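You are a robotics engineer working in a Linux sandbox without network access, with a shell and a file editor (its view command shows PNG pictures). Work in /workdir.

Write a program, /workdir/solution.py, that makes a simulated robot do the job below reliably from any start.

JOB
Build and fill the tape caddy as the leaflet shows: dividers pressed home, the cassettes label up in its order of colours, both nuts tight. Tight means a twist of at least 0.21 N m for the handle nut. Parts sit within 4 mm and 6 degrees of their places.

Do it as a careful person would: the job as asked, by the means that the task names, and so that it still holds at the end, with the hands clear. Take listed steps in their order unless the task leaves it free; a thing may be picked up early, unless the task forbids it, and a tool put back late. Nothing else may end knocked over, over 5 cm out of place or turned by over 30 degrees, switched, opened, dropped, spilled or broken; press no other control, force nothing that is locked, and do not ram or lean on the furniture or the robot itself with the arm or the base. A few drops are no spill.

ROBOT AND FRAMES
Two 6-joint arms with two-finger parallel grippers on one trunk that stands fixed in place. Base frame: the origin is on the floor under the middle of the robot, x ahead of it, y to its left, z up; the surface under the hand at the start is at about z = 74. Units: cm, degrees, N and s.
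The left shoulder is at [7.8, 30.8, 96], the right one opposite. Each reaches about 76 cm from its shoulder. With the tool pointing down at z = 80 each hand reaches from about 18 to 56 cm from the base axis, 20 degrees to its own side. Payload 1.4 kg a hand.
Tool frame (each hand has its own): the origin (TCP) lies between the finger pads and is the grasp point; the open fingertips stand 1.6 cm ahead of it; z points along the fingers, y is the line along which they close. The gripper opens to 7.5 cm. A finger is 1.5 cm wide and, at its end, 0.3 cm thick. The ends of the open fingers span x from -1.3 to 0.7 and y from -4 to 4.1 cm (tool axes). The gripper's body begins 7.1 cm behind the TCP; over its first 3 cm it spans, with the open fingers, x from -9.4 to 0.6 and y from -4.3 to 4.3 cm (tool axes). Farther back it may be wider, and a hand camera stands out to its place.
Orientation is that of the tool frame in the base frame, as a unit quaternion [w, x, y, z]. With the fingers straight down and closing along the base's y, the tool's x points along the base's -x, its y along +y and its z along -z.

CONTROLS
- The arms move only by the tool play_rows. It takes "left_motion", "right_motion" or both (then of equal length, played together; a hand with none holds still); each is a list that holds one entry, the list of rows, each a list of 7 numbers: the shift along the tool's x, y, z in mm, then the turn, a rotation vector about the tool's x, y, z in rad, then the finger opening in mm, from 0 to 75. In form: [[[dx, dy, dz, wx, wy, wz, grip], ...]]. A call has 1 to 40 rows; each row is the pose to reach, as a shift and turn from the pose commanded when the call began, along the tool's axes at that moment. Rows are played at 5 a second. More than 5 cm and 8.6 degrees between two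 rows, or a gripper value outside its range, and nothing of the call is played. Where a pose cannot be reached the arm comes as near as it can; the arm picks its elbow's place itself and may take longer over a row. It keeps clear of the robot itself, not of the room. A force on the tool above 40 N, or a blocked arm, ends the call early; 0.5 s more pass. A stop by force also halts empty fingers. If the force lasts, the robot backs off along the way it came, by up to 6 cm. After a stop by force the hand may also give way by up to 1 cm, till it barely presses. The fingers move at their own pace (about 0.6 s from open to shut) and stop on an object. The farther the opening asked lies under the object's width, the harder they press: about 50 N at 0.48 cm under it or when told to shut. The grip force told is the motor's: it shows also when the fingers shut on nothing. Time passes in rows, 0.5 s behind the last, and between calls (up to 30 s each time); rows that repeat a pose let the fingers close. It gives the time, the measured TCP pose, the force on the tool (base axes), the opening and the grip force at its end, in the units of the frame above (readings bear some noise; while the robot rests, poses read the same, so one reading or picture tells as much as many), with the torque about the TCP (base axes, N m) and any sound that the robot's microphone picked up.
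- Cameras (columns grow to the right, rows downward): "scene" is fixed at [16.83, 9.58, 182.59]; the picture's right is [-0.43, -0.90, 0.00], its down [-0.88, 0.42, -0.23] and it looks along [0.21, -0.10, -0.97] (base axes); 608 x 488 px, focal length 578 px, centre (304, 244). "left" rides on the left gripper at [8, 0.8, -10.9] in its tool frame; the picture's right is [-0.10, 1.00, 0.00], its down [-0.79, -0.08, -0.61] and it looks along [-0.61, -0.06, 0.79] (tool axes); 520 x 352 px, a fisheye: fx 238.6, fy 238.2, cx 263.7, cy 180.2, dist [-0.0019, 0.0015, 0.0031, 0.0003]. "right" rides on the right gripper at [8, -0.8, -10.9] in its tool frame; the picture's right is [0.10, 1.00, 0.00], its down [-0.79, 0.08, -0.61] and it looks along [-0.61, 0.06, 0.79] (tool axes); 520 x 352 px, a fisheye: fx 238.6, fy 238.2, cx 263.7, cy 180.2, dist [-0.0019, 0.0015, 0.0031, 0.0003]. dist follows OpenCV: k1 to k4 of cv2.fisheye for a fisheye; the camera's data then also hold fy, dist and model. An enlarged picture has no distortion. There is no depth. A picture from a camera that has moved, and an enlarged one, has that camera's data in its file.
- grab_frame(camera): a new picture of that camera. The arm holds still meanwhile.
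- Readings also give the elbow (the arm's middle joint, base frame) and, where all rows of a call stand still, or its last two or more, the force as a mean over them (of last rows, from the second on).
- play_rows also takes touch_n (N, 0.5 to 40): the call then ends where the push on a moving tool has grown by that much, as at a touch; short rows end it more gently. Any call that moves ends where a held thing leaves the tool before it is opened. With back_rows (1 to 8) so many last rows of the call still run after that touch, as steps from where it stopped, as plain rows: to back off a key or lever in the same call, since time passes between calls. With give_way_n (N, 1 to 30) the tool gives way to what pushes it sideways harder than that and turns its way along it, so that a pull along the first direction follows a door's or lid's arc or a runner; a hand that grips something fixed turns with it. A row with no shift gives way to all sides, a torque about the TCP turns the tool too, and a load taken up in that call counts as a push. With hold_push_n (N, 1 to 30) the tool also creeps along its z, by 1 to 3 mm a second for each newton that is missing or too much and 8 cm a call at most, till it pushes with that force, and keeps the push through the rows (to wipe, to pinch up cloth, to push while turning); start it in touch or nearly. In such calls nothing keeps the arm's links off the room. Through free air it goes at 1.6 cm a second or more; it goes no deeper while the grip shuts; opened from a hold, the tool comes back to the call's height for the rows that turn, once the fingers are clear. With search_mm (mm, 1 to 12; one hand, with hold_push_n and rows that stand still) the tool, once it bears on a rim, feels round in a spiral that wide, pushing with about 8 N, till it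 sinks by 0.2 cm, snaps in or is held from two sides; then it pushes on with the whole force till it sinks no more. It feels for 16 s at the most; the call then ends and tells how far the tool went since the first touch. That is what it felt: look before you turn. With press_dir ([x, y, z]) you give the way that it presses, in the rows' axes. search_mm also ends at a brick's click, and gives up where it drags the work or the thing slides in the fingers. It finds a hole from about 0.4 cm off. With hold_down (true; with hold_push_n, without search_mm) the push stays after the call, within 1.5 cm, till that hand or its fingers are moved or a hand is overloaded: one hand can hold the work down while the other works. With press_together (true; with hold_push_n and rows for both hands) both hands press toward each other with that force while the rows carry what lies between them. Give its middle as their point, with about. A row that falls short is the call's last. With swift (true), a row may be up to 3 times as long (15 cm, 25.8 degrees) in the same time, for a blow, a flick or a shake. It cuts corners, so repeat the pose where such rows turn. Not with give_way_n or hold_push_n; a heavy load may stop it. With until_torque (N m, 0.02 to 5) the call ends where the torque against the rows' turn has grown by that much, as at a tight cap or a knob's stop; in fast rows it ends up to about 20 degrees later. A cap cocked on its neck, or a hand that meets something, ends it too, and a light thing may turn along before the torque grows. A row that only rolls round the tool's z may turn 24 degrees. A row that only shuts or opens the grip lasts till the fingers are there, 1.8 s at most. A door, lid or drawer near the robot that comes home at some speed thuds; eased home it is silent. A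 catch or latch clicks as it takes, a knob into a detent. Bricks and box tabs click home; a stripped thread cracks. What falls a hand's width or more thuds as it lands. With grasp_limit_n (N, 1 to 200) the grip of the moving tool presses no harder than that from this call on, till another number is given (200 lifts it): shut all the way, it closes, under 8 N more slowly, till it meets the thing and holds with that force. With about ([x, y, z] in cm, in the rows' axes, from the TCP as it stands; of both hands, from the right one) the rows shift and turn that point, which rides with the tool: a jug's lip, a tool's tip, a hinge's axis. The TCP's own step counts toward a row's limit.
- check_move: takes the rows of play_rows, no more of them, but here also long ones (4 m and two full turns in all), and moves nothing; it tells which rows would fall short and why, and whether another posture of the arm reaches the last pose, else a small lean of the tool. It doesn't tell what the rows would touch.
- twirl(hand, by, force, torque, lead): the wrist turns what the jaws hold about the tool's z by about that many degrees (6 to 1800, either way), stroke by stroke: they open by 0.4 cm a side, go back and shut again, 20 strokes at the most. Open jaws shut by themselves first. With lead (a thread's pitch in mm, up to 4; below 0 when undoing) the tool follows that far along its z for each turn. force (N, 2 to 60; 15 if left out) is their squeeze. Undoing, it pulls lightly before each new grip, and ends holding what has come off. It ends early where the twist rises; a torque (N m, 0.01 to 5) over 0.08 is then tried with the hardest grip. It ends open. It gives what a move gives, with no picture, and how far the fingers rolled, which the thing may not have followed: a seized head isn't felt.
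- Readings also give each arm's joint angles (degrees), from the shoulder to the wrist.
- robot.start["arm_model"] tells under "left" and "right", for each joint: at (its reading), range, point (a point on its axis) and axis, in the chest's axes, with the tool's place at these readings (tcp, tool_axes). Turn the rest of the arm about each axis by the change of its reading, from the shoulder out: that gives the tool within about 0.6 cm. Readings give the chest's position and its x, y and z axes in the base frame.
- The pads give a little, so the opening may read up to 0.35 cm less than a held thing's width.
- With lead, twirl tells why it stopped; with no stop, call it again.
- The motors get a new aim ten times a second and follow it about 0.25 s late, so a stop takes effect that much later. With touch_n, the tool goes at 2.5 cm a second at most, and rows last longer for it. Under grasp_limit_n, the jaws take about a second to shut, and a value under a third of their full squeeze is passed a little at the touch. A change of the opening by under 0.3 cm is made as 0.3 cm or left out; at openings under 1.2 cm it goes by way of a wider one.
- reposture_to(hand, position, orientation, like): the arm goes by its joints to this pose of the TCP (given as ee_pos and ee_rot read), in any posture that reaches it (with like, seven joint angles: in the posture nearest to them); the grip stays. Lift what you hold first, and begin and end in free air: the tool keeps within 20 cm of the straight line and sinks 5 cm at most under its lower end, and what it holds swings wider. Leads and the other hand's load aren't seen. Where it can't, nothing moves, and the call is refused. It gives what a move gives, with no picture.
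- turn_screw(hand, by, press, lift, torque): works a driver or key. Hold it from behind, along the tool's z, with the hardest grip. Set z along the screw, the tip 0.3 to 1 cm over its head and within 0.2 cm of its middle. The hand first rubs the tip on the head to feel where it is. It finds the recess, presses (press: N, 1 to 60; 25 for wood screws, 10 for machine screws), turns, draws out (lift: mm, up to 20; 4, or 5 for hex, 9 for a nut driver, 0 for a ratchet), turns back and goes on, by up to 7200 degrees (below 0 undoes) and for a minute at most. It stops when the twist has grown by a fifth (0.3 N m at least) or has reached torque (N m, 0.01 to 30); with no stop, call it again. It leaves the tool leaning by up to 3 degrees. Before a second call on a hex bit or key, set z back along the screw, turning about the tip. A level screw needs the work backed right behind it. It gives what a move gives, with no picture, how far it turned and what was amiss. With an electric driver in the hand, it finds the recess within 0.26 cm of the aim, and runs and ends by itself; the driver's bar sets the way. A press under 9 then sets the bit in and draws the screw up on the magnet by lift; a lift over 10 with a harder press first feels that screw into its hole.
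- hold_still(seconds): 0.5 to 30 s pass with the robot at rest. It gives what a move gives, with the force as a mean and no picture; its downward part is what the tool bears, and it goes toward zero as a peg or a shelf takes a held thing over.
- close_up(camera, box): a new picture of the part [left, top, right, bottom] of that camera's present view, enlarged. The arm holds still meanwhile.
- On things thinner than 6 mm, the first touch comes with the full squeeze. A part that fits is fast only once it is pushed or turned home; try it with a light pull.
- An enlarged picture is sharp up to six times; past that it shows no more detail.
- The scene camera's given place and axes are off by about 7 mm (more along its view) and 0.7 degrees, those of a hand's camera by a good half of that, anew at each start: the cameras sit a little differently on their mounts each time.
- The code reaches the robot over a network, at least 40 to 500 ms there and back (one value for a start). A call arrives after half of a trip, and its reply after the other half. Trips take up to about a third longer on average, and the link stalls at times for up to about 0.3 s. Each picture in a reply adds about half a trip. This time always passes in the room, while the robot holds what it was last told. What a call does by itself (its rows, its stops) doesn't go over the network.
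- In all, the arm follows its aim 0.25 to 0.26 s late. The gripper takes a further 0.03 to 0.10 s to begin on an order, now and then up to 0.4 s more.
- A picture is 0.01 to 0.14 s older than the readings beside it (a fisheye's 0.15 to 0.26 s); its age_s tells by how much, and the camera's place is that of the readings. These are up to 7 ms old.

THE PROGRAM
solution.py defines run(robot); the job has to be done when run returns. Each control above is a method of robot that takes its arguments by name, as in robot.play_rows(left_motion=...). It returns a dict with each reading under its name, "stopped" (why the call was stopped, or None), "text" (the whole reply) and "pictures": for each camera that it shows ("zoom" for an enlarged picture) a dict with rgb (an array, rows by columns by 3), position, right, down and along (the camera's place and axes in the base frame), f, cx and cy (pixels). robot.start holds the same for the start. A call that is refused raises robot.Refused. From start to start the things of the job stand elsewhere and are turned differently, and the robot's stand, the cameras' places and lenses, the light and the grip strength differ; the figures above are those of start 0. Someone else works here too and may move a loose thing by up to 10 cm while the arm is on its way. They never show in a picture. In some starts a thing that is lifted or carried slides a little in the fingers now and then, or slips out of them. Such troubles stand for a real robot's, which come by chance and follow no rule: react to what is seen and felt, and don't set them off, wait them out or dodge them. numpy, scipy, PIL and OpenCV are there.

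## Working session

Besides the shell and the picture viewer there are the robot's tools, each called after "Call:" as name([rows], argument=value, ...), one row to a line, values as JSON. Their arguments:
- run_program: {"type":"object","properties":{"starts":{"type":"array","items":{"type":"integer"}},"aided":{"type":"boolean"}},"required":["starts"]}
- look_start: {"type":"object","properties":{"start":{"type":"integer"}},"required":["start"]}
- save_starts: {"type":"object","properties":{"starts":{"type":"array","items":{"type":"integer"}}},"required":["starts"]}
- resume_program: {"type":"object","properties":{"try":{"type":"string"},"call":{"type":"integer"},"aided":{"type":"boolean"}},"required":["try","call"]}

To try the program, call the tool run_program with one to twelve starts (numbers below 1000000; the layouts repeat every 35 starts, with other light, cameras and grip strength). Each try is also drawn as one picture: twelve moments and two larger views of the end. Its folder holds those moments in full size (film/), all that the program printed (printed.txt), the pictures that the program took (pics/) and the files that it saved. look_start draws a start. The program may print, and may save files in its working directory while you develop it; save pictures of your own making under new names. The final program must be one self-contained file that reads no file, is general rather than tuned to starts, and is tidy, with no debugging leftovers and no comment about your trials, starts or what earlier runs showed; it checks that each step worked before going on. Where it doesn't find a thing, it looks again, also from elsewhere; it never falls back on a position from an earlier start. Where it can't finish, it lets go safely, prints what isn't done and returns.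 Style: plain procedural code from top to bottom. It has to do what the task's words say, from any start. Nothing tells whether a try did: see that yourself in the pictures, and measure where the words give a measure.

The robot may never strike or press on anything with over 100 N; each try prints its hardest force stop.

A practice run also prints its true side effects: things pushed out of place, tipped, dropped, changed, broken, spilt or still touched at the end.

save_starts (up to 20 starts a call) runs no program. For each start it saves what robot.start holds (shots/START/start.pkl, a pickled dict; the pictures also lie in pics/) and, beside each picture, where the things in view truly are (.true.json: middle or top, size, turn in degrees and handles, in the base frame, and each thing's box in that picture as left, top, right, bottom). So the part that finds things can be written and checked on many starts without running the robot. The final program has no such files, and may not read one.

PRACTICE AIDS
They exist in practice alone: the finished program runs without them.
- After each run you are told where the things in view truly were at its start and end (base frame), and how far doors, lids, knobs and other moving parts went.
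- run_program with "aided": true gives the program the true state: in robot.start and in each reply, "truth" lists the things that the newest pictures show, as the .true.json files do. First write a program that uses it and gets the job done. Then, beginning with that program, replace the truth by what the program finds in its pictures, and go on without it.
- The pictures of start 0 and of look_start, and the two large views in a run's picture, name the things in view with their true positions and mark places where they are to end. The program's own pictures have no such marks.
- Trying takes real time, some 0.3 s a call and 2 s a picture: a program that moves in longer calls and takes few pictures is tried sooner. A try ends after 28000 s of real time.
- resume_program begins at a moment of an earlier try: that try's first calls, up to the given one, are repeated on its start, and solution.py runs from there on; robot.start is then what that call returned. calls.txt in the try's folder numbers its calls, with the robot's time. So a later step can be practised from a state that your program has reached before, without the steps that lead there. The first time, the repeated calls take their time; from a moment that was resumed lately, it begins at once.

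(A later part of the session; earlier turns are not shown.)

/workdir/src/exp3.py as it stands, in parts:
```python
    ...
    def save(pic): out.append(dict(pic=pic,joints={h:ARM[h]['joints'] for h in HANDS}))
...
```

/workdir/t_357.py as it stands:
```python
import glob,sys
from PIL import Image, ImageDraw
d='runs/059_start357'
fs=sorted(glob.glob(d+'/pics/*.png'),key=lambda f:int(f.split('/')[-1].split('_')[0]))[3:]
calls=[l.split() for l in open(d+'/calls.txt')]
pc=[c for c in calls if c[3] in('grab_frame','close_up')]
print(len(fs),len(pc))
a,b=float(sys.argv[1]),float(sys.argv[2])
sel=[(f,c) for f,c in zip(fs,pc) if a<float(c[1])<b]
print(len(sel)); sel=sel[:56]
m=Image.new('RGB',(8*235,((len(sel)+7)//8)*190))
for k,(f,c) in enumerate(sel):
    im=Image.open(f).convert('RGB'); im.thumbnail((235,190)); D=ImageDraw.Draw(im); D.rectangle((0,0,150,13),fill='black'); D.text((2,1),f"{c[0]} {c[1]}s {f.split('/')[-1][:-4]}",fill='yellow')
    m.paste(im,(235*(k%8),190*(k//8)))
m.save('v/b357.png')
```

View /workdir/v/b357.png

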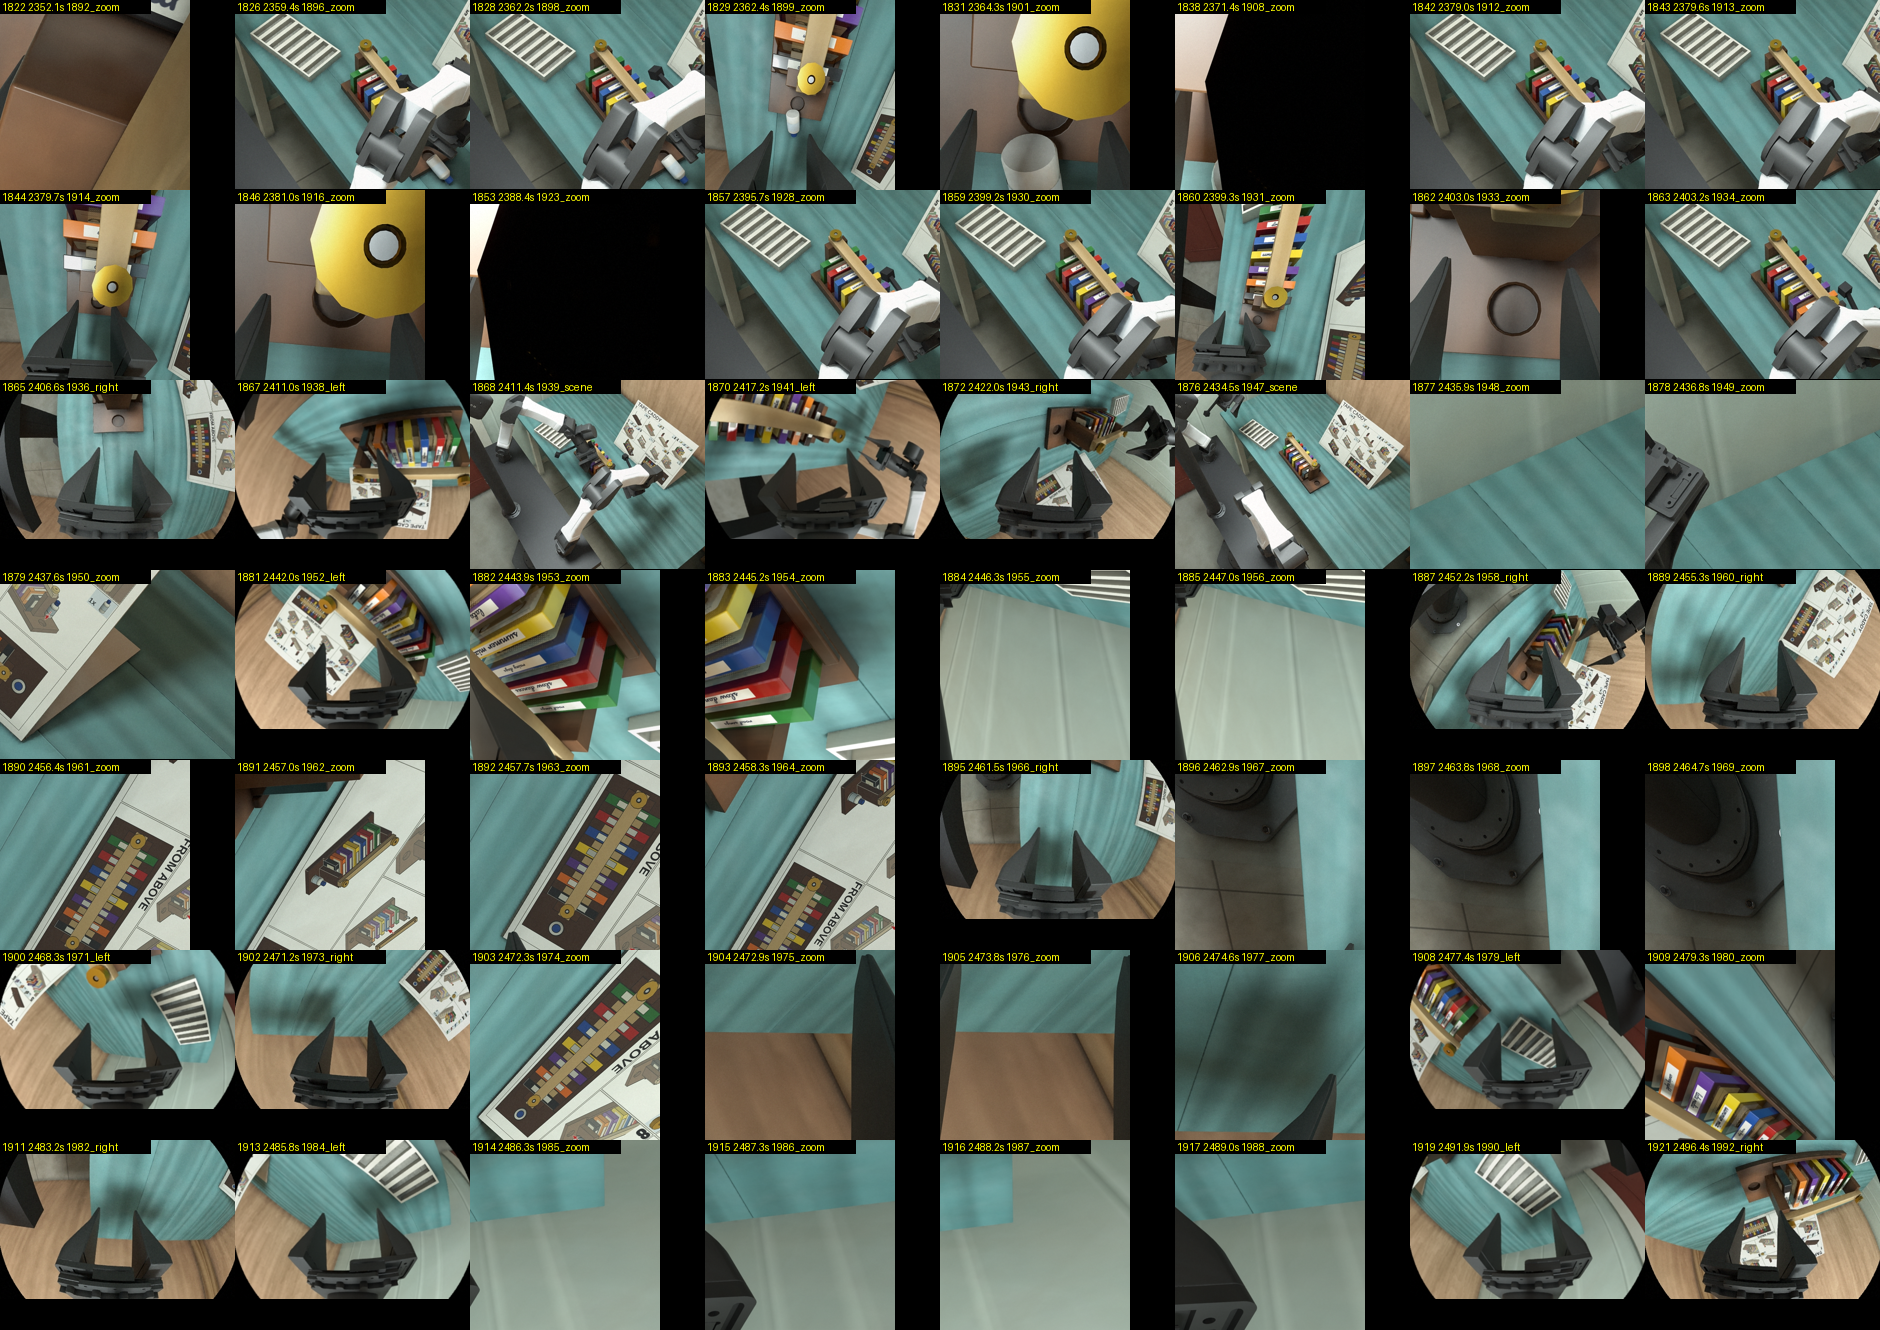

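```bash
cd /workdir && sed -n 1,105p src/fit.py; sed -n 145,260p src/fit.py
```

```text
# ---------------------------------------------------------------- fitting a part to the base

def lower_corners(name):
    corners = corners_of(name)
    return corners[np.argsort(corners[:, 2])[:4]]


def doubt(name):
    """The standard error, sideways, of a held part's lower corners against the base."""
    T, _, cov = relative("base", name)
    J = [T[:2, :3] @ np.c_[np.eye(3), -np.cross(np.eye(3), p)] for p in apply(inv(where(name)), lower_corners(name))]
    return max(np.linalg.eigvalsh(j @ cov @ j.T).max() for j in J) ** 0.5


def tool_for(name, seat, height=0.0):
    """The tool's pose that holds a part so high over its seat."""
    return up(height) @ where("base") @ seat @ inv(VALUE[name])


def height_over(name, seat):
    return relative("base", name)[0][2, 3] - seat[2, 3] + bent(PARENT[name])


def watch(name, seat):
    """Bring the free hand's camera to where it sees a held part from the side. Tells whether it got there."""
    hand, points = PARENT[name], corners_of(name)
    own = unit((points.mean(0) - where(hand + " camera")[:3, 3]) * [1, 1, 0])
    ARM[hand]["claims"] = [solve_exactly(hand, tool_for(name, seat, h)) for h in (0, 3)]
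    ARM[other(hand)]["grip"] = 75.0
    q = find_view(other(hand), points, (20, 34), lambda sight: 3 * (sight @ own) ** 2, [name], (15, 60))
    there = q is not None and go(other(hand), q)
    ARM[hand]["claims"] = []
    return there


def sight_in(name, seat, cameras):
    """Measure where a part stands against the base. Tells whether the base is still in its place."""
    beside = [n for n in riders("base") if kind_of(n) == "divider" and 1 < abs(VALUE[n][0, 3] - seat[0, 3]) < 4]
    for camera in cameras:
        points = np.vstack([corners_of(name), lower_corners(name) - 2.0 * UP])
        if look(camera, ["base"], points, 200 if camera in HANDS else 90)["base"] is False:
            if not in_place("base"):
                return False
            if camera in HANDS:
                loosen(camera + " stretch", STRETCH)
        look(camera, ["base", *beside, name], points, 20 if camera in HANDS else 40)
        log("sighted", camera, "doubt %.3f" % doubt(name), offset(seat, relative("base", name)[0]) * [1, 1, 1, 57, 57, 57])
    return True


def bear_down(hand, point, forces, depth):
    """Push a point of the tool straight down, harder and harder, till something snaps or gives way by depth.
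    Tells whether it did either."""
    top, rest, snaps = apply(where(hand), point)[2] + bent(hand), ARM[hand]["joints"], ROOM["snaps"]
    for force in forces:
        reply = push(hand, rest, point, force)
        sunk = top - apply(where(hand), point)[2] - bent(hand)
        done = ROOM["snaps"] > snaps or sunk > depth
        log("push", force, sunk, ARM[hand]["force"], reply.get("heard"))
        if done or reply["stopped"] or ARM[hand]["force"][2] > 31:
            break
    relax(hand)
    return done


def press_top(hand, name, most):
    """Press on the middle of a part's top with the shut fingertips, which hover over it."""
    set_grip(hand, 0, grasp_limit_n=20)
    R = where(hand)[:3, :3]
    tip = np.array([-np.clip(4 * R[2, 0], -0.55, 0.55), 0, 1.6])
    top = where(name)[:3, 3] * [1, 1, 0] + corners_of(name)[:, 2].max() * UP
    T = pose(R, top - R @ tip)
    if workable(hand, T, PICK_PATH[:1], name, 0.0):
        nudge(hand, up(0.7) @ T)
        settle(hand, up(0.7) @ T, tip[None], 0.1)
        free = feel(hand)
        for _ in range(8):
            sink(hand, 0.25, 0.2, T)
            if touching(hand, free):
                bear_down(hand, tip, range(6, most, 4), 1.2)
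                break
        rise(hand, 2.5)
    set_grip(hand, 4)


def astray(pic, name, seat):
    """Match a part in its seat and as if caught on what it has to pass. Gives the best match's share of edges and
    how far that lies from the seat, as a share of what is allowed, or None if the picture can't tell."""
    caught = [(RAIL / 2, 0.083), (RAIL / 2, -0.083)] if kind_of(name) == "cassette" else [(1.1, 0)]
    fits = []
    for z, lean in caught + [(0, 0)]:
        set_block(name, up(z) @ seat @ pose(rot([lean, 0, 0]), 0 * UP), variances([0.1, 0.25, 0.2], [2, 2, 1]), "base")
        fit = fit_thing(pic, name)
        miss = offset(seat, moved(VALUE[name], fit["change"])) / [0.4, 0.55, 0.35, 3.2 * DEG, 5.5 * DEG, 5.5 * DEG]
        fits.append((fit["share"] - 0.03 * (z > 0), np.abs(miss).max()))
    log("inspected", name, pic["camera"], np.array(fits).ravel(), fit["count"], miss)
    if vanished(pic, name) or fit["count"] > 27 and max(fits)[0] < 0.4:
        return 0.0, np.inf
    if fit["count"] < 12 or max(fits)[0] < 0.55:
        return None
    set_block(name, seat, variances([0.08, 0.1, 0.05], [0.5, 2, 1]), "base")
    track(pic, name)
    keep(pic, [name])

def line_up(name, seat, height, off, tolerance):
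    """Hold a part so high over its seat and so far off its line."""
    hand, T = PARENT[name], shift(off) @ tool_for(name, seat, height)
    if holding(name):
        settle(hand, T, apply(inv(where(hand)), lower_corners(name)), tolerance)


def threaded(name, seat):
    """Whether a held part is on a rod, where it jams as soon as it leans."""
    kind = kind_of(name)
    return kind in ("upright", "handle") and holding(name) and height_over(name, seat) < ENTRY[kind] - 1


def unthread(name, seat):
    """Draw a part back up its rod in short steps, easing off where it jams. If it stays on, leave it there."""
    hand = PARENT[name]
    for _ in range(24):
        if threaded(name, seat):
            step = 1.0 if lag(hand) > -0.9 else -0.3
            goal = reading_for(hand, tool_for(name, seat, height_over(name, seat) + step))
            play(hand, line(ARM[hand]["command"], goal, 0.3) + [goal])
    if threaded(name, seat):
        lay_down(hand)


def lower(name, seat, gate, floor, off):
    """Lower a held part past the height of a gate, at first so far off its line, till it is down to the floor
    or something stops it or pushes it aside. Tells whether it got all the way."""
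    hand, kind = PARENT[name], THING[name]["kind"]
    free, leeway = feel(hand), 0.27 if kind == "cassette" and not floor else 0.45
    for _ in range(36):
        height, aside = height_over(name, seat), offset(seat, relative("base", name)[0])[:2]
        if not holding(name) or height < floor - 0.12:
            break
        if height > 0.3 and np.linalg.norm(aside) > leeway + np.linalg.norm(off) + 0.6 * threaded(name, seat):
            log("ASIDE", aside)
            return False
        if touching(hand, free):
            if height < 0.4 or kind == "cassette" or not bear_down(hand, VALUE[name][:3, 3], (5, 7.5, 10), 0.3):
                break
            if threaded(name, seat):
                nudge(hand, tool_for(name, seat, height_over(name, seat)))
            continue
        guided = height < gate - 0.5
        depth = np.clip(height - max(floor, 1.5), 0.3, 1.3) if guided else 0.28
        sink(hand, depth, 0.3, shift(off * (not guided)) @ tool_for(name, seat))
        log("sink", lag(hand), ARM[hand]["force"], offset(seat, relative("base", name)[0]) * [10, 10, 10, 57, 57, 57])
    return holding(name) and height_over(name, seat) < floor + dict(cassette=0.25, nut=0.3).get(kind, 0.45)


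def pass_gate(name, seat, gate, floor, ways):
    """Bring a held part down past the height at which it could catch on something; where it does, measure again
    and try a little to each side, in two ways. Tells whether it got down to the floor."""
    hand, (a, b) = PARENT[name], 0.15 * np.array(ways)
    for attempt, off in enumerate([0 * a, 0 * a, a, -a, 0 * a, b, -b]):
        if not holding(name) or lag(hand) > 1 and height_over(name, seat) > gate + 1.3:
            return False
        if not off.any():
            if not sight_in(name, seat, [hand, "scene"]):
                return False
            unsure = attempt or doubt(name) > 0.03 or leap(THING[name]["gripped"], VALUE[name]) > 0.5
            if unsure and watch(name, seat) and not sight_in(name, seat, [other(hand)]):
                return False
        if np.abs(offset(seat, relative("base", name)[0]) / [1.5, 1.5, np.inf, 0.2, 0.2, 0.4]).max() > 1:
            log("ASKEW")
            return False
        off = where("base")[:3, :2] @ off
        line_up(name, seat, gate + 0.35, off, 0.06)
        if lower(name, seat, gate, floor, off):
            return True
        unthread(name, seat)
        if not holding(name) or height_over(name, seat) > gate + 1.3:
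            return False
        log("BLOCKED", name, height_over(name, seat))
        sink(hand, min(height_over(name, seat) - gate - 0.55, 0) - max(lag(hand), 0.2))
        loosen("base", slack("base", 0.05, 0.15))
        if holding(name):
            check_hold(name)
    return False


def fit(name, seat):
    """Lower a held part into its seat, given in the base's frame, and let go. Tells whether it went home."""
    hand, kind, snaps = PARENT[name], THING[name]["kind"], ROOM["snaps"]
    beside = kind == "cassette" and abs(seat[0, 3] - MIDDLE) > 2.5 * PITCH
    aside = where("base")[:3, 0] * np.sign(MIDDLE - seat[0, 3]) * beside
    q = solve_exactly(hand, shift(1.2 * aside) @ tool_for(name, seat, HOVER[kind]))
    there = approach(hand, q, [solve_exactly(hand, tool_for(name, seat))])
    if not (check_hold(name) and there and sight_in(name, seat, [hand])):
        return False
    path = fitting_path(kind, where("base") @ seat)
    if not workable(hand, tool_for(name, seat), path, name, opening_for(kind, THING[name]["width"])):
        log("not workable")
        return False
    line_up(name, seat, HOVER[kind], aside, 0.25)
    nudge(hand, shift(0.35 * aside) @ tool_for(name, seat, ENTRY[kind] + 0.55), 0.8)
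    gates = [(ENTRY[kind], 0, [(0, 1), (1, 0)])]
    if kind == "cassette":
        gates = [(ENTRY[kind], RAIL + 0.6, [(1, 0), (2, 0)]), (RAIL, 0, [(0, 1), (0, 2)])]
    if all(pass_gate(name, seat, *gate) for gate in gates):
        return finish(name, seat, snaps)
    if PARENT[name] == hand:
        rise(hand, max(HOVER[kind] - height_over(name, seat), 1.5))
        check_hold(name)
    return False


def orient(name):
    """Look at a part's end faces till it is known which one has the dowel holes or the label."""
    kind, sights = THING[name]["kind"], []
    for k in range(8):
        if name not in THING or THING[name].get("oriented") or ROOM["moved"]:
            break
        T = where(name)
        hand = nearer_hand(T[:3, 3]) if k % 4 < 3 else other(nearer_hand(T[:3, 3]))
```

```bash
cd /workdir && python t_357.py 2235 2353; sed -n 108,245p src/act.py
```

```text
795 795
31


def check_table():
    """Whether all that is loose on the table still is where it was."""
    loose = [name for name in THING if PARENT[name] is None and name != "leaflet"]
    for name in loose:
        loosen(name, slack(name, 0.02, 0.1))
    return check_things("scene", loose)


def approach(hand, goal, also):
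    """Go to a posture, but stop short of it to see whether anything was moved meanwhile."""
    return reach(hand, goal, also, 12) and check_table() and reach(hand, goal, also)


def check_hold(name):
    """Look how a part lies in the fingers now. Tells whether it is still there."""
    if not holding(name):
        forget(name)
        return False
    loosen(name, slack(name, 0.04, 0.5))
    look(PARENT[name], [name], ends=True)
    return True


def close_in(name, hand, G, opening):
    """Bring the tool down to the pose G in a thing's frame, checking on the way that the thing is still there.
    Tells whether it got there."""
    a = ARM[hand]
    a["grip"] = 10 * opening
    tips = np.array([(0, s * a["grip"] / 20, 1.5) for s in (-1, 1)])
    for short in (12, 0):
        T = where(name) @ G
        height = hover_height(hand, T, 2.0)
        if not reach(hand, solve_exactly(hand, up(height) @ T), [solve_exactly(hand, T)], short):
            return False
        loosen(name, slack(name, 0.03, 0.3))
        if short and not check_table() or not check_things(hand, [name], neighbours=True, border=120 if short else 30):
            return False
        if np.abs(offset(T, where(name) @ G) / [1, 1, 1, 0.2, 0.2, 0.2]).max() > 1.2:
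            return False
        if not workable(hand, where(name) @ G, PICK_PATH, name, a["grip"] / 10):
            log("not workable")
            return False
    settle(hand, up(height) @ where(name) @ G, tips, 0.2)
    for level in np.linspace(height, 0, int(height / 1.3) + 2)[1:]:
        nudge(hand, up(level) @ where(name) @ G)
        if touching(hand, more=3):
            log("BLOCKED on pick", level, lag(hand), a["force"])
            rise(hand, height)
            return False
    look(hand, [name])
    settle(hand, where(name) @ G, tips, 0.13)
    return True


def grip(name, hand, G, width, opening):
    """Shut the fingers on a thing. Tells whether they hold it."""
    if not close_in(name, hand, G, opening):
        return False
    set_grip(hand, 0, grasp_limit_n=SQUEEZE[kind_of(name)])
    log("gripped", name, ARM[hand]["gap"], width)
    if width - 0.4 < ARM[hand]["gap"] < width + 0.25:
        return True
    set_grip(hand, opening)
    loosen(name, slack(name, 0.4, 6))
    rise(hand, hover_height(hand, where(hand), 2.0))
    return False


def pick(name, hand, start, G, width):
    """Grip a part and lift it. Tells whether that worked."""
    kind = THING[name]["kind"]
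    turn_block(name, pose((inv(where(name)) @ start)[:3, :3], 0 * UP) if kind in ROUND else np.eye(4))
    if not grip(name, hand, G, width, opening_for(kind, width)):
        return False
    take_hold(name, hand, width)
    rise(hand, HOVER[kind] + 0.5 if kind == "cassette" or over_base(where(name)) else 3.5)
    return check_hold(name)


def take_hold(name, hand, width):
    """Tell the filter that the fingers have shut on a part, which lies flat and centred between them."""
    attach(name, hand)
    ARM[hand]["held"], THING[name]["width"] = name, width
    T = VALUE[name]
    A = adjoint(inv(T))
    loosen(name, A @ variances([0.03, 0.3, 0.03], [3, 0.6, 3]) @ A.T)
    axis = T[:3, np.argmax(np.abs(T[1, :3]))]
    T = pose(rot(np.cross(axis * np.sign(axis[1]), [0, 1, 0])), 0 * UP) @ T
    observe(hand, name, shift([0, -T[1, 3], 0]) @ T, A @ variances([5, 0.04, 5], [0.4, 30, 0.4]) @ A.T)
    THING[name]["gripped"] = VALUE[name]


def let_go(name, parent, rest, noise):
    """Open the fingers; the part then rests at about this pose in its new parent's frame. Lifts the hand clear."""
    hand = PARENT[name]
    relax(hand)
    attach(name, parent)
    loosen(name, variances(0.1, 1.5))
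    observe(parent, name, rest, noise)
    ARM[hand]["held"] = None
    set_grip(hand, opening_for(THING[name]["kind"], THING[name]["width"]))
    rise(hand, hover_height(hand, where(hand), 3.0) + 0.5)


def put(name, goal):
    """Set a held part down on the table. Tells whether that worked."""
    hand = PARENT[name]
    T = goal @ inv(VALUE[name])
    height = hover_height(hand, T, 2.5)
    there = approach(hand, solve_exactly(hand, up(height) @ T), [solve_exactly(hand, T)])
    if not check_hold(name) or not there:
        return False
    T, opening = goal @ inv(VALUE[name]), opening_for(kind_of(name), THING[name]["width"])
    lift = next((h for h in (0, 0.3, 0.6, 0.9) if workable(hand, up(h) @ T, PICK_PATH, name, opening)), None)
    if lift is None:
        log("not workable")
        return False
    nudge(hand, up(lift + 0.55) @ T, 1.0)
    settle(hand, up(lift + 0.55) @ T, apply(VALUE[name], part_balls(kind_of(name))[::5, :3]), 0.25)
    free = feel(hand)
    for _ in range(7 + int(lift / 0.22)):
        sink(hand, 0.22, 0.15)
        log("put", where(name)[2, 3] - goal[2, 3], lag(hand), ARM[hand]["force"])
        if touching(hand, free) or where(name)[2, 3] < goal[2, 3] - 0.12:
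            break
    let_go(name, None, goal, level_cov(goal, 5, 30))
    return check_things(hand, [name], border=30)


def lay_down(hand):
    """Lower what a hand holds till it touches, and let go of it there."""
    name, free = ARM[hand]["held"], feel(hand)
    for _ in range(80):
        if holding(name) and not touching(hand, free):
            sink(hand, 0.5)
    if name:
```

View /workdir/v/b357.png

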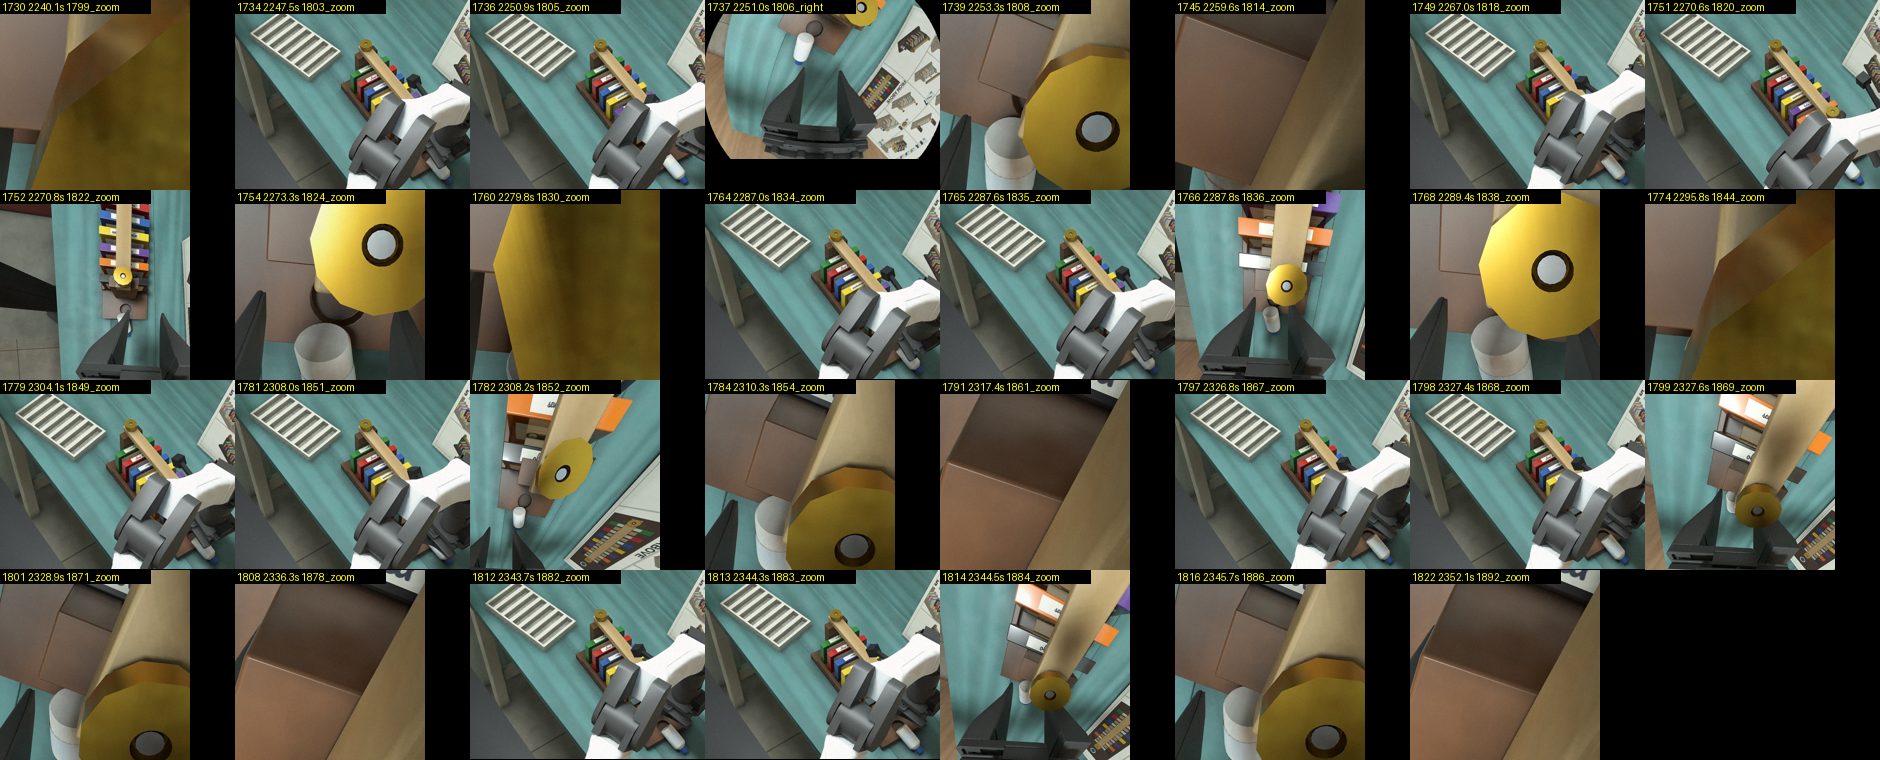

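```bash
cd /workdir && python t_357.py 2090 2241; grep -n "bottle" src/*.py | grep -v "^src/exp\|^src/dev" | cut -c1-200
```

```text
795 795
44
src/act.py:5:SQUEEZE = dict(divider=200, upright=200, handle=200, cassette=20, nut=30, bottle=12, base=30)
src/find.py:18:             upright=("brown", "shade"), nut=("brass gleam", "brass"), bottle=("cap", "white"),
src/find.py:117:    solids = dict(bottle=part_shape("bottle")[::2], rack=part_shape("rack")[:1] + [
src/find.py:145:                 bottle=[(0, 0, 0), (90, 0, 0)], nut=[(0, 0, 0), (90, 0, 0)]).get(kind, [(0, 0, 0)])
src/find.py:154:    top = dict(bottle=points[:, 2] > 2.3, cassette=(y > 4.5) | (z > 2.6) & ((z < 3.4) | (y > 3.2))).get(
src/find.py:279:    least = dict(base=0.6, rack=0.6, leaflet=0.74 if pic["camera"] in HANDS else 0.52, bottle=0.58).get(
src/goal.py:6:                cassette=[MIDDLE + PITCH * (k - 3) for k in range(7)], bottle=[RECESS])
src/goal.py:8:            nut=ROD_TOP + 0.17, bottle=4.42)
src/goal.py:9:ENTRY = dict(divider=1.1, upright=13.4, cassette=3.8, handle=2.9, nut=0.6, bottle=1.2)
src/goal.py:10:HOVER = dict(divider=4.5, upright=15.0, cassette=8.0, handle=4.5, nut=2.6, bottle=4.0)
src/job.py:183:            (["handle"], [MIDDLE], PLATE + 12.1), (NUTS, RODS, ROD_TOP), (["bottle"], [RECESS], ROD_TOP)]
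src/job.py:202:    undone = DIVIDERS + UPRIGHTS + list(COLOURS) + ["handle"] + NUTS + ["bottle"]
src/parts.py:9:            nut=(2.9, 2.9, 1.5), bottle=(3.0, 3.0, 7.4), rack=(23.7, 12.4, 2.4), leaflet=(0.2, 41.7, 29.8),
src/parts.py:11:FIXTURES, ROUND = ("base", "rack", "leaflet"), ("nut", "bottle")
src/parts.py:45:    if kind == "bottle":
src/parts.py:73:    if kind in ("nut", "bottle"):
src/plan.py:17:        face = dict(nut=np.array([0.5, 0.7]), bottle=np.array([1.5, 0.7])).get(kind, half[plane])
src/plan.py:20:                     bottle=[(-0.8, 0, 0.7), (0,)]).get(kind, spots)
src/plan.py:50:    for R in [rot(np.radians(turn)) for turn in turns[:dict(bottle=3, nut=4).get(kind, 6)]]:
src/survey.py:7:LOOSE = ["leaflet", "base", "rack", "handle", "bottle"] + UPRIGHTS + DIVIDERS + NUTS
```

View /workdir/v/b357.png

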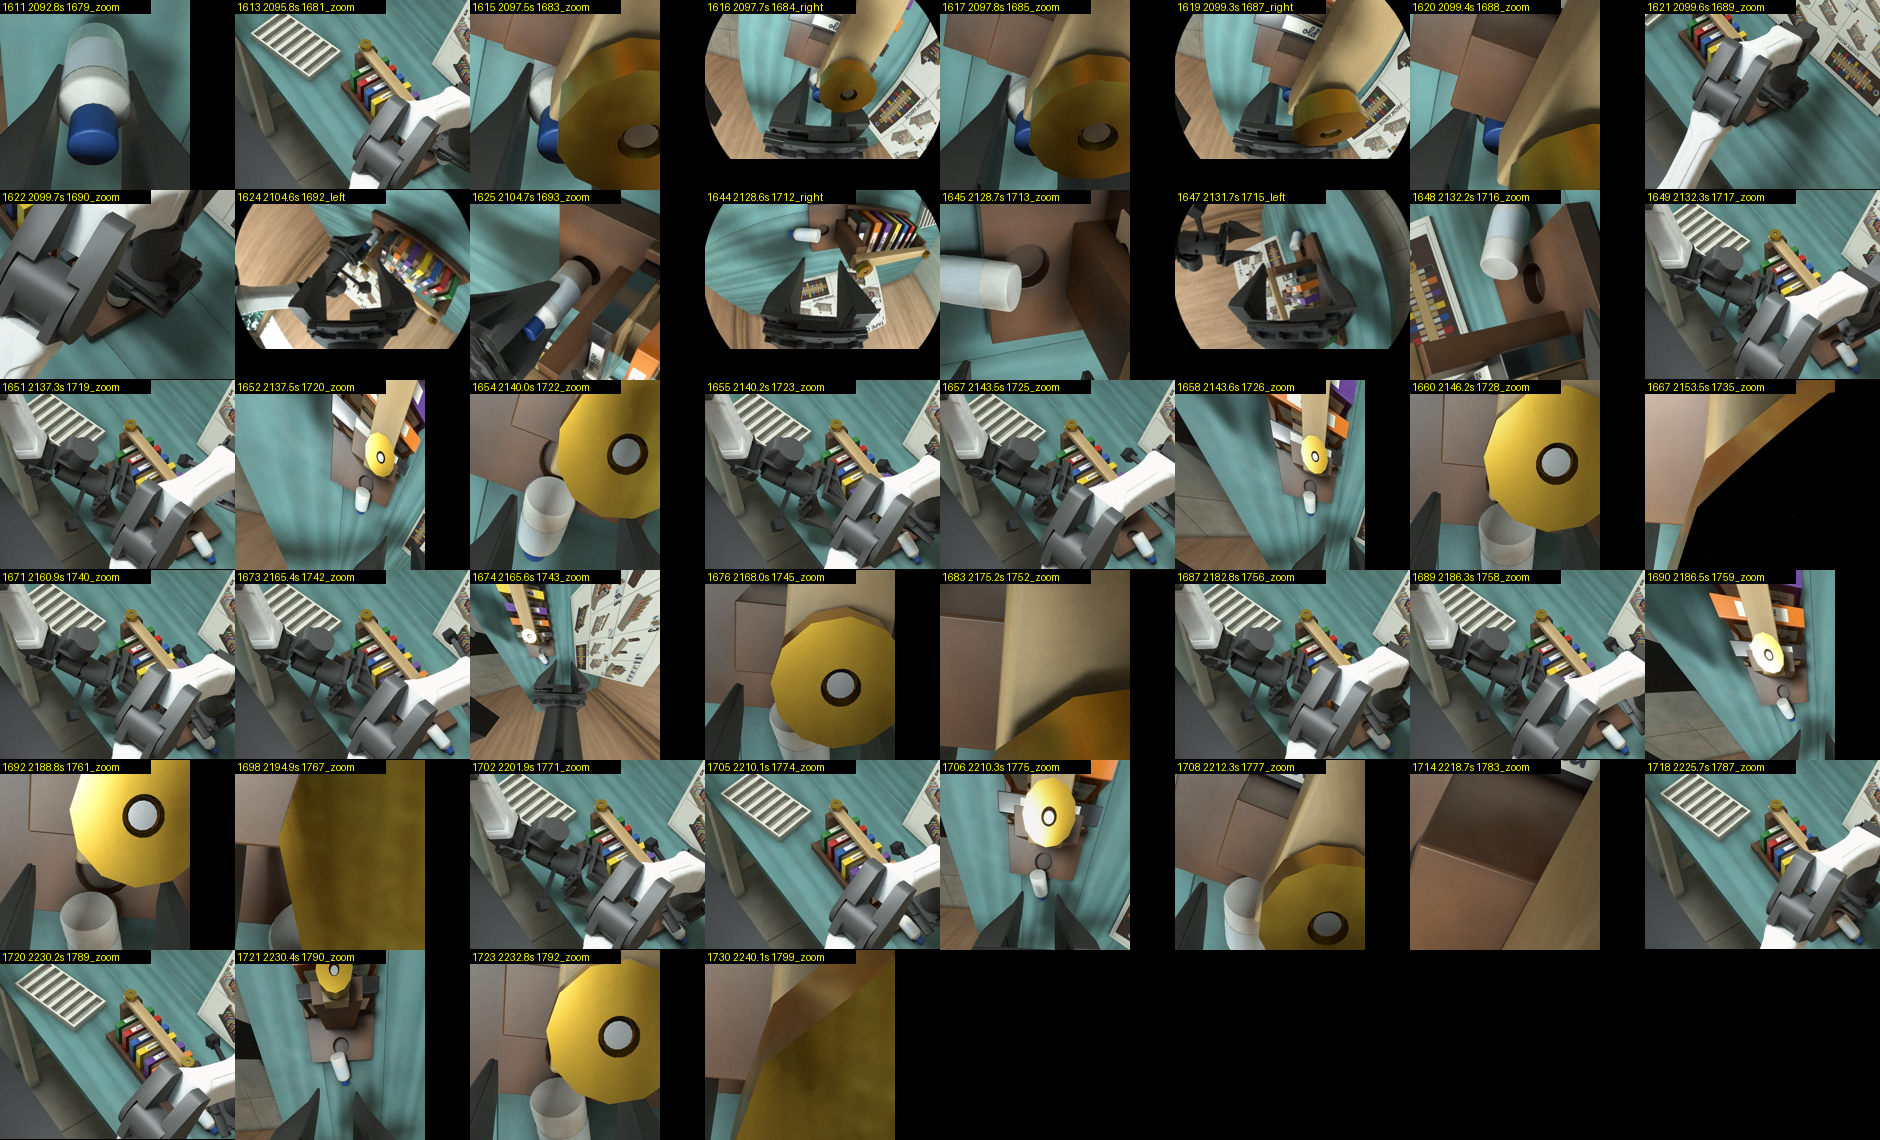

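```bash
cd /workdir && sed -n 1,46p src/plan.py; sed -n 1,54p src/act.py; sed -n 43,52p src/parts.py
```

```text
# ---------------------------------------------------------------- choosing grasps and regrasps

PAD = np.array([(x, 0, z, 0) for z in np.arange(1.45, -1.6, -0.3)
                for x in np.arange(0.45, -0.7 - 0.85 * (1.6 - z), -0.3)])
PICK_PATH = [shift(h * UP) for h in (0, 1.5, 3.5)]


@lru_cache(None)
def grasps(kind):
    """Tool poses in a part's frame, with the width to grip and a cost for each."""
    half, found, angles = np.array(SIZE[kind]) / 2, [], np.arange(72) * 5 * DEG
    palm = np.array([(x, 0, -5.6, 0) for x in range(-9, 2)])
    for i in ([1] if kind in ROUND else np.flatnonzero(half < 3.5)):
        plane = [(i + 1) % 3, (i + 2) % 3]
        face = dict(nut=np.array([0.5, 0.7]), bottle=np.array([1.5, 0.7])).get(kind, half[plane])
        spots = [np.linspace(-1, 1, min(2 * int(h / 1.6) + 3, 9)) * (h - min(0.9, 0.5 * h)) for h in face]
        spots = dict(nut=[(0, 0.15, 0.3, 0.5, -0.15, -0.3, -0.45, -0.62), (-0.4, -0.2, 0, 0.2, 0.4)],
                     bottle=[(-0.8, 0, 0.7), (0,)]).get(kind, spots)
        for sign in ((1,) if kind in ROUND else (1, -1)):
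            R = np.zeros((72, 3, 3))
            R[:, i, 1], R[:, plane, 2] = sign, np.column_stack([np.cos(angles), np.sin(angles)])
            R[:, :, 0] = np.cross(R[:, :, 1], R[:, :, 2])
            for centre in np.stack(np.meshgrid(*spots), -1).reshape(-1, 2) @ np.eye(3)[plane]:
                T = pose(R, centre - R[:, :, 2])
                pads = place_balls(T, PAD)[..., :3]
                inside = (np.abs(pads[..., plane]) < face).all(-1)
                area = 0.09 * inside.sum(1)
                middle = (pads * inside[..., None]).sum(1) / np.maximum(inside.sum(1), 1)[:, None]
                cost = 0.35 / np.maximum(area, 0.3) + 0.03 * np.linalg.norm(middle, axis=1) + 0.25 * (area > 5)
                cost += 0.6 * (half[i] > 3.2) + np.abs(middle) @ [1.5 * (kind in ROUND), 0.04 * (kind == "cassette"), 0]
                ok = (area > 0.55) & (box_gap(place_balls(T, palm)[..., :3], np.eye(4), half).min(1) > 0.3)
                if kind == "nut":
                    ok, T = ok & (centre[2] * R[:, 2, 2] <= 0), up(0.25) @ T
                found += [(g, 2 * half[i], c) for g, c in zip(T[ok], cost[ok])]
    return tuple(np.array(v) for v in zip(*found))


def opening_for(kind, width):
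    return np.minimum(width + (0.9 if kind == "cassette" else 1.4), 7.5)


@lru_cache(None)
def rests(kind):
    """The ways a part may be put down on the table: its pose, a cost for how easily it tips or rolls, and the grasps


# ---------------------------------------------------------------- picking up and putting down

SQUEEZE = dict(divider=200, upright=200, handle=200, cassette=20, nut=30, bottle=12, base=30)
STIFFNESS = np.array([4.0, 3.6, 3.6, 0.23, 0.25, 0.2]) / DEG


def feel(hand):
    """What the arm reads now, to be compared with later readings."""
    return np.clip(ARM[hand]["force"][2], -3, 3) / 2, min(lag(hand), 0.4)


def touching(hand, free=(0.0, 0.0), more=0.0):
    """Whether the arm bears on something, by a force beyond what the joints' friction shows in free air."""
    pushed = ARM[hand]["force"][2] > free[0] + max(3.5, 3 * np.median(ARM[hand]["unrest"])) + more
    return lag(hand) > free[1] + (0.05 if pushed else 0.9) or ARM[hand]["leaning"]


def levers(hand, q, point):
    """The joints' torques, in N m, for each newton along x, y and z at a point given in the tool frame."""
    T, points, axes = forward(hand, q)
    return np.cross(axes, (apply(T, point) - points) / 100)


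def bent(hand):
    """How far the load bends the arm upward, which its motors don't read."""
    lever = levers(hand, ARM[hand]["joints"], 0 * UP)[:, 2]
    return 100 * lever @ (VALUE[hand + " sag"] * lever) * max(ARM[hand]["force"][2] - 1.5, 0)


def push(hand, rest, point, force):
    """Command the soft joints beyond a posture so that a point of the tool pushes straight down with a force."""
    low, high = ARM[hand]["range"].T + np.array([[0.02], [-0.02]])
    T = forward(hand, np.clip(rest - force * levers(hand, rest, point)[:, 2] / STIFFNESS, low, high))[0]
    return play(hand, line(ARM[hand]["command"], T, 0.4, 2 * DEG) + [T])


def settle(hand, goal, points, tolerance):
    """Correct the tool's pose till points that ride with it are this near to their places."""
    for _ in range(7):
        miss = np.linalg.norm((apply(where(hand), points) - apply(goal, points)) * [1, 1, 0.3], axis=1).max()
        if miss < tolerance or np.linalg.norm(ARM[hand]["force"]) > 14 or np.linalg.norm(trail(hand)) > 1.4:
            break
        nudge(hand, goal, gain=1.0 if miss > 0.3 else 0.75)
        tolerance *= 1.12
    log("settled", _, miss, ARM[hand]["force"])


def sink(hand, depth, step=0.5, aim=None):
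    """Move the command straight down, whatever the tool meets, and sideways halfway to over the pose aimed at."""
    T, command = where(hand), ARM[hand]["command"]
    over = T if aim is None else moved(T, 0.5 * offset(T, up(T[2, 3] - aim[2, 3]) @ aim))
    goal = command @ inv(reading_for(hand, T)) @ reading_for(hand, up(-depth) @ over)
        return [cone([0, 0, -0.25], 1.48, 1.0, "brass"), cone([0, 0, -0.75], 0.9, 0.5, "brass", edges="sides foot"),
                hole([0, 0, 0.75], 0.43), hole([0, 0, -0.75], 0.43)]
    if kind == "bottle":
        return [cone([0, 0, -3.7], 1.51, 5.25, "white", edges="sides foot"),
                cone([0, 0, 1.55], (1.51, 0.9), 0.75, "white", edges=""), cone([0, 0, 2.33], 0.88, 1.37, "cap")]
    if kind == "leaflet":
        return [box([0, 0, 0], SIZE[kind], "paper"), box(PANEL, [0.02, 17.2, 6.85], "panel")]
    return [box([0, 0, 0], SIZE[kind], "tray", 0.05)] + [
        dict(s, T=shift(slot) @ s["T"]) for slot in RACK_SLOTS for s in part_shape("cassette", "mixed")]
```

```bash
cd /workdir && python - <<'E'
import glob,json
from PIL import Image, ImageDraw
S=[327,330,333,336,339,342,345,348,351,354]
m=Image.new('RGB',(4*480,5*330))
for k,s in enumerate(S):
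    fs=sorted(glob.glob(f'runs/059_start{s}/pics/*.png'),key=lambda f:int(f.split('/')[-1].split('_')[0]))
    hand=[f for f in fs if f.endswith(('left.png','right.png'))][-1]
    a=Image.open(sorted(glob.glob(f'runs/059_start{s}/film/*.png'))[-1]).convert('RGB').crop((200,100,440,265)).resize((480,330),Image.LANCZOS)
    b=Image.open(hand).convert('RGB').resize((480,325))
    for j,im in enumerate((a,b)):
        D=ImageDraw.Draw(im); D.rectangle((0,0,30,13),fill='black'); D.text((2,1),str(s),fill='yellow')
        m.paste(im,(480*((2*k+j)%4),330*(k//2)))
m.save('v/end59.png')
E
cmp solution.py runs/059_start357/solution.py && echo "solution.py is the version that ran"; grep -c Slipped runs/059_start*/printed.txt
```

```text
solution.py is the version that ran
runs/059_start327/printed.txt:2
runs/059_start330/printed.txt:0
runs/059_start333/printed.txt:0
runs/059_start336/printed.txt:1
runs/059_start339/printed.txt:0
runs/059_start342/printed.txt:0
runs/059_start345/printed.txt:1
runs/059_start348/printed.txt:3
runs/059_start351/printed.txt:1
runs/059_start354/printed.txt:0
runs/059_start357/printed.txt:0
```

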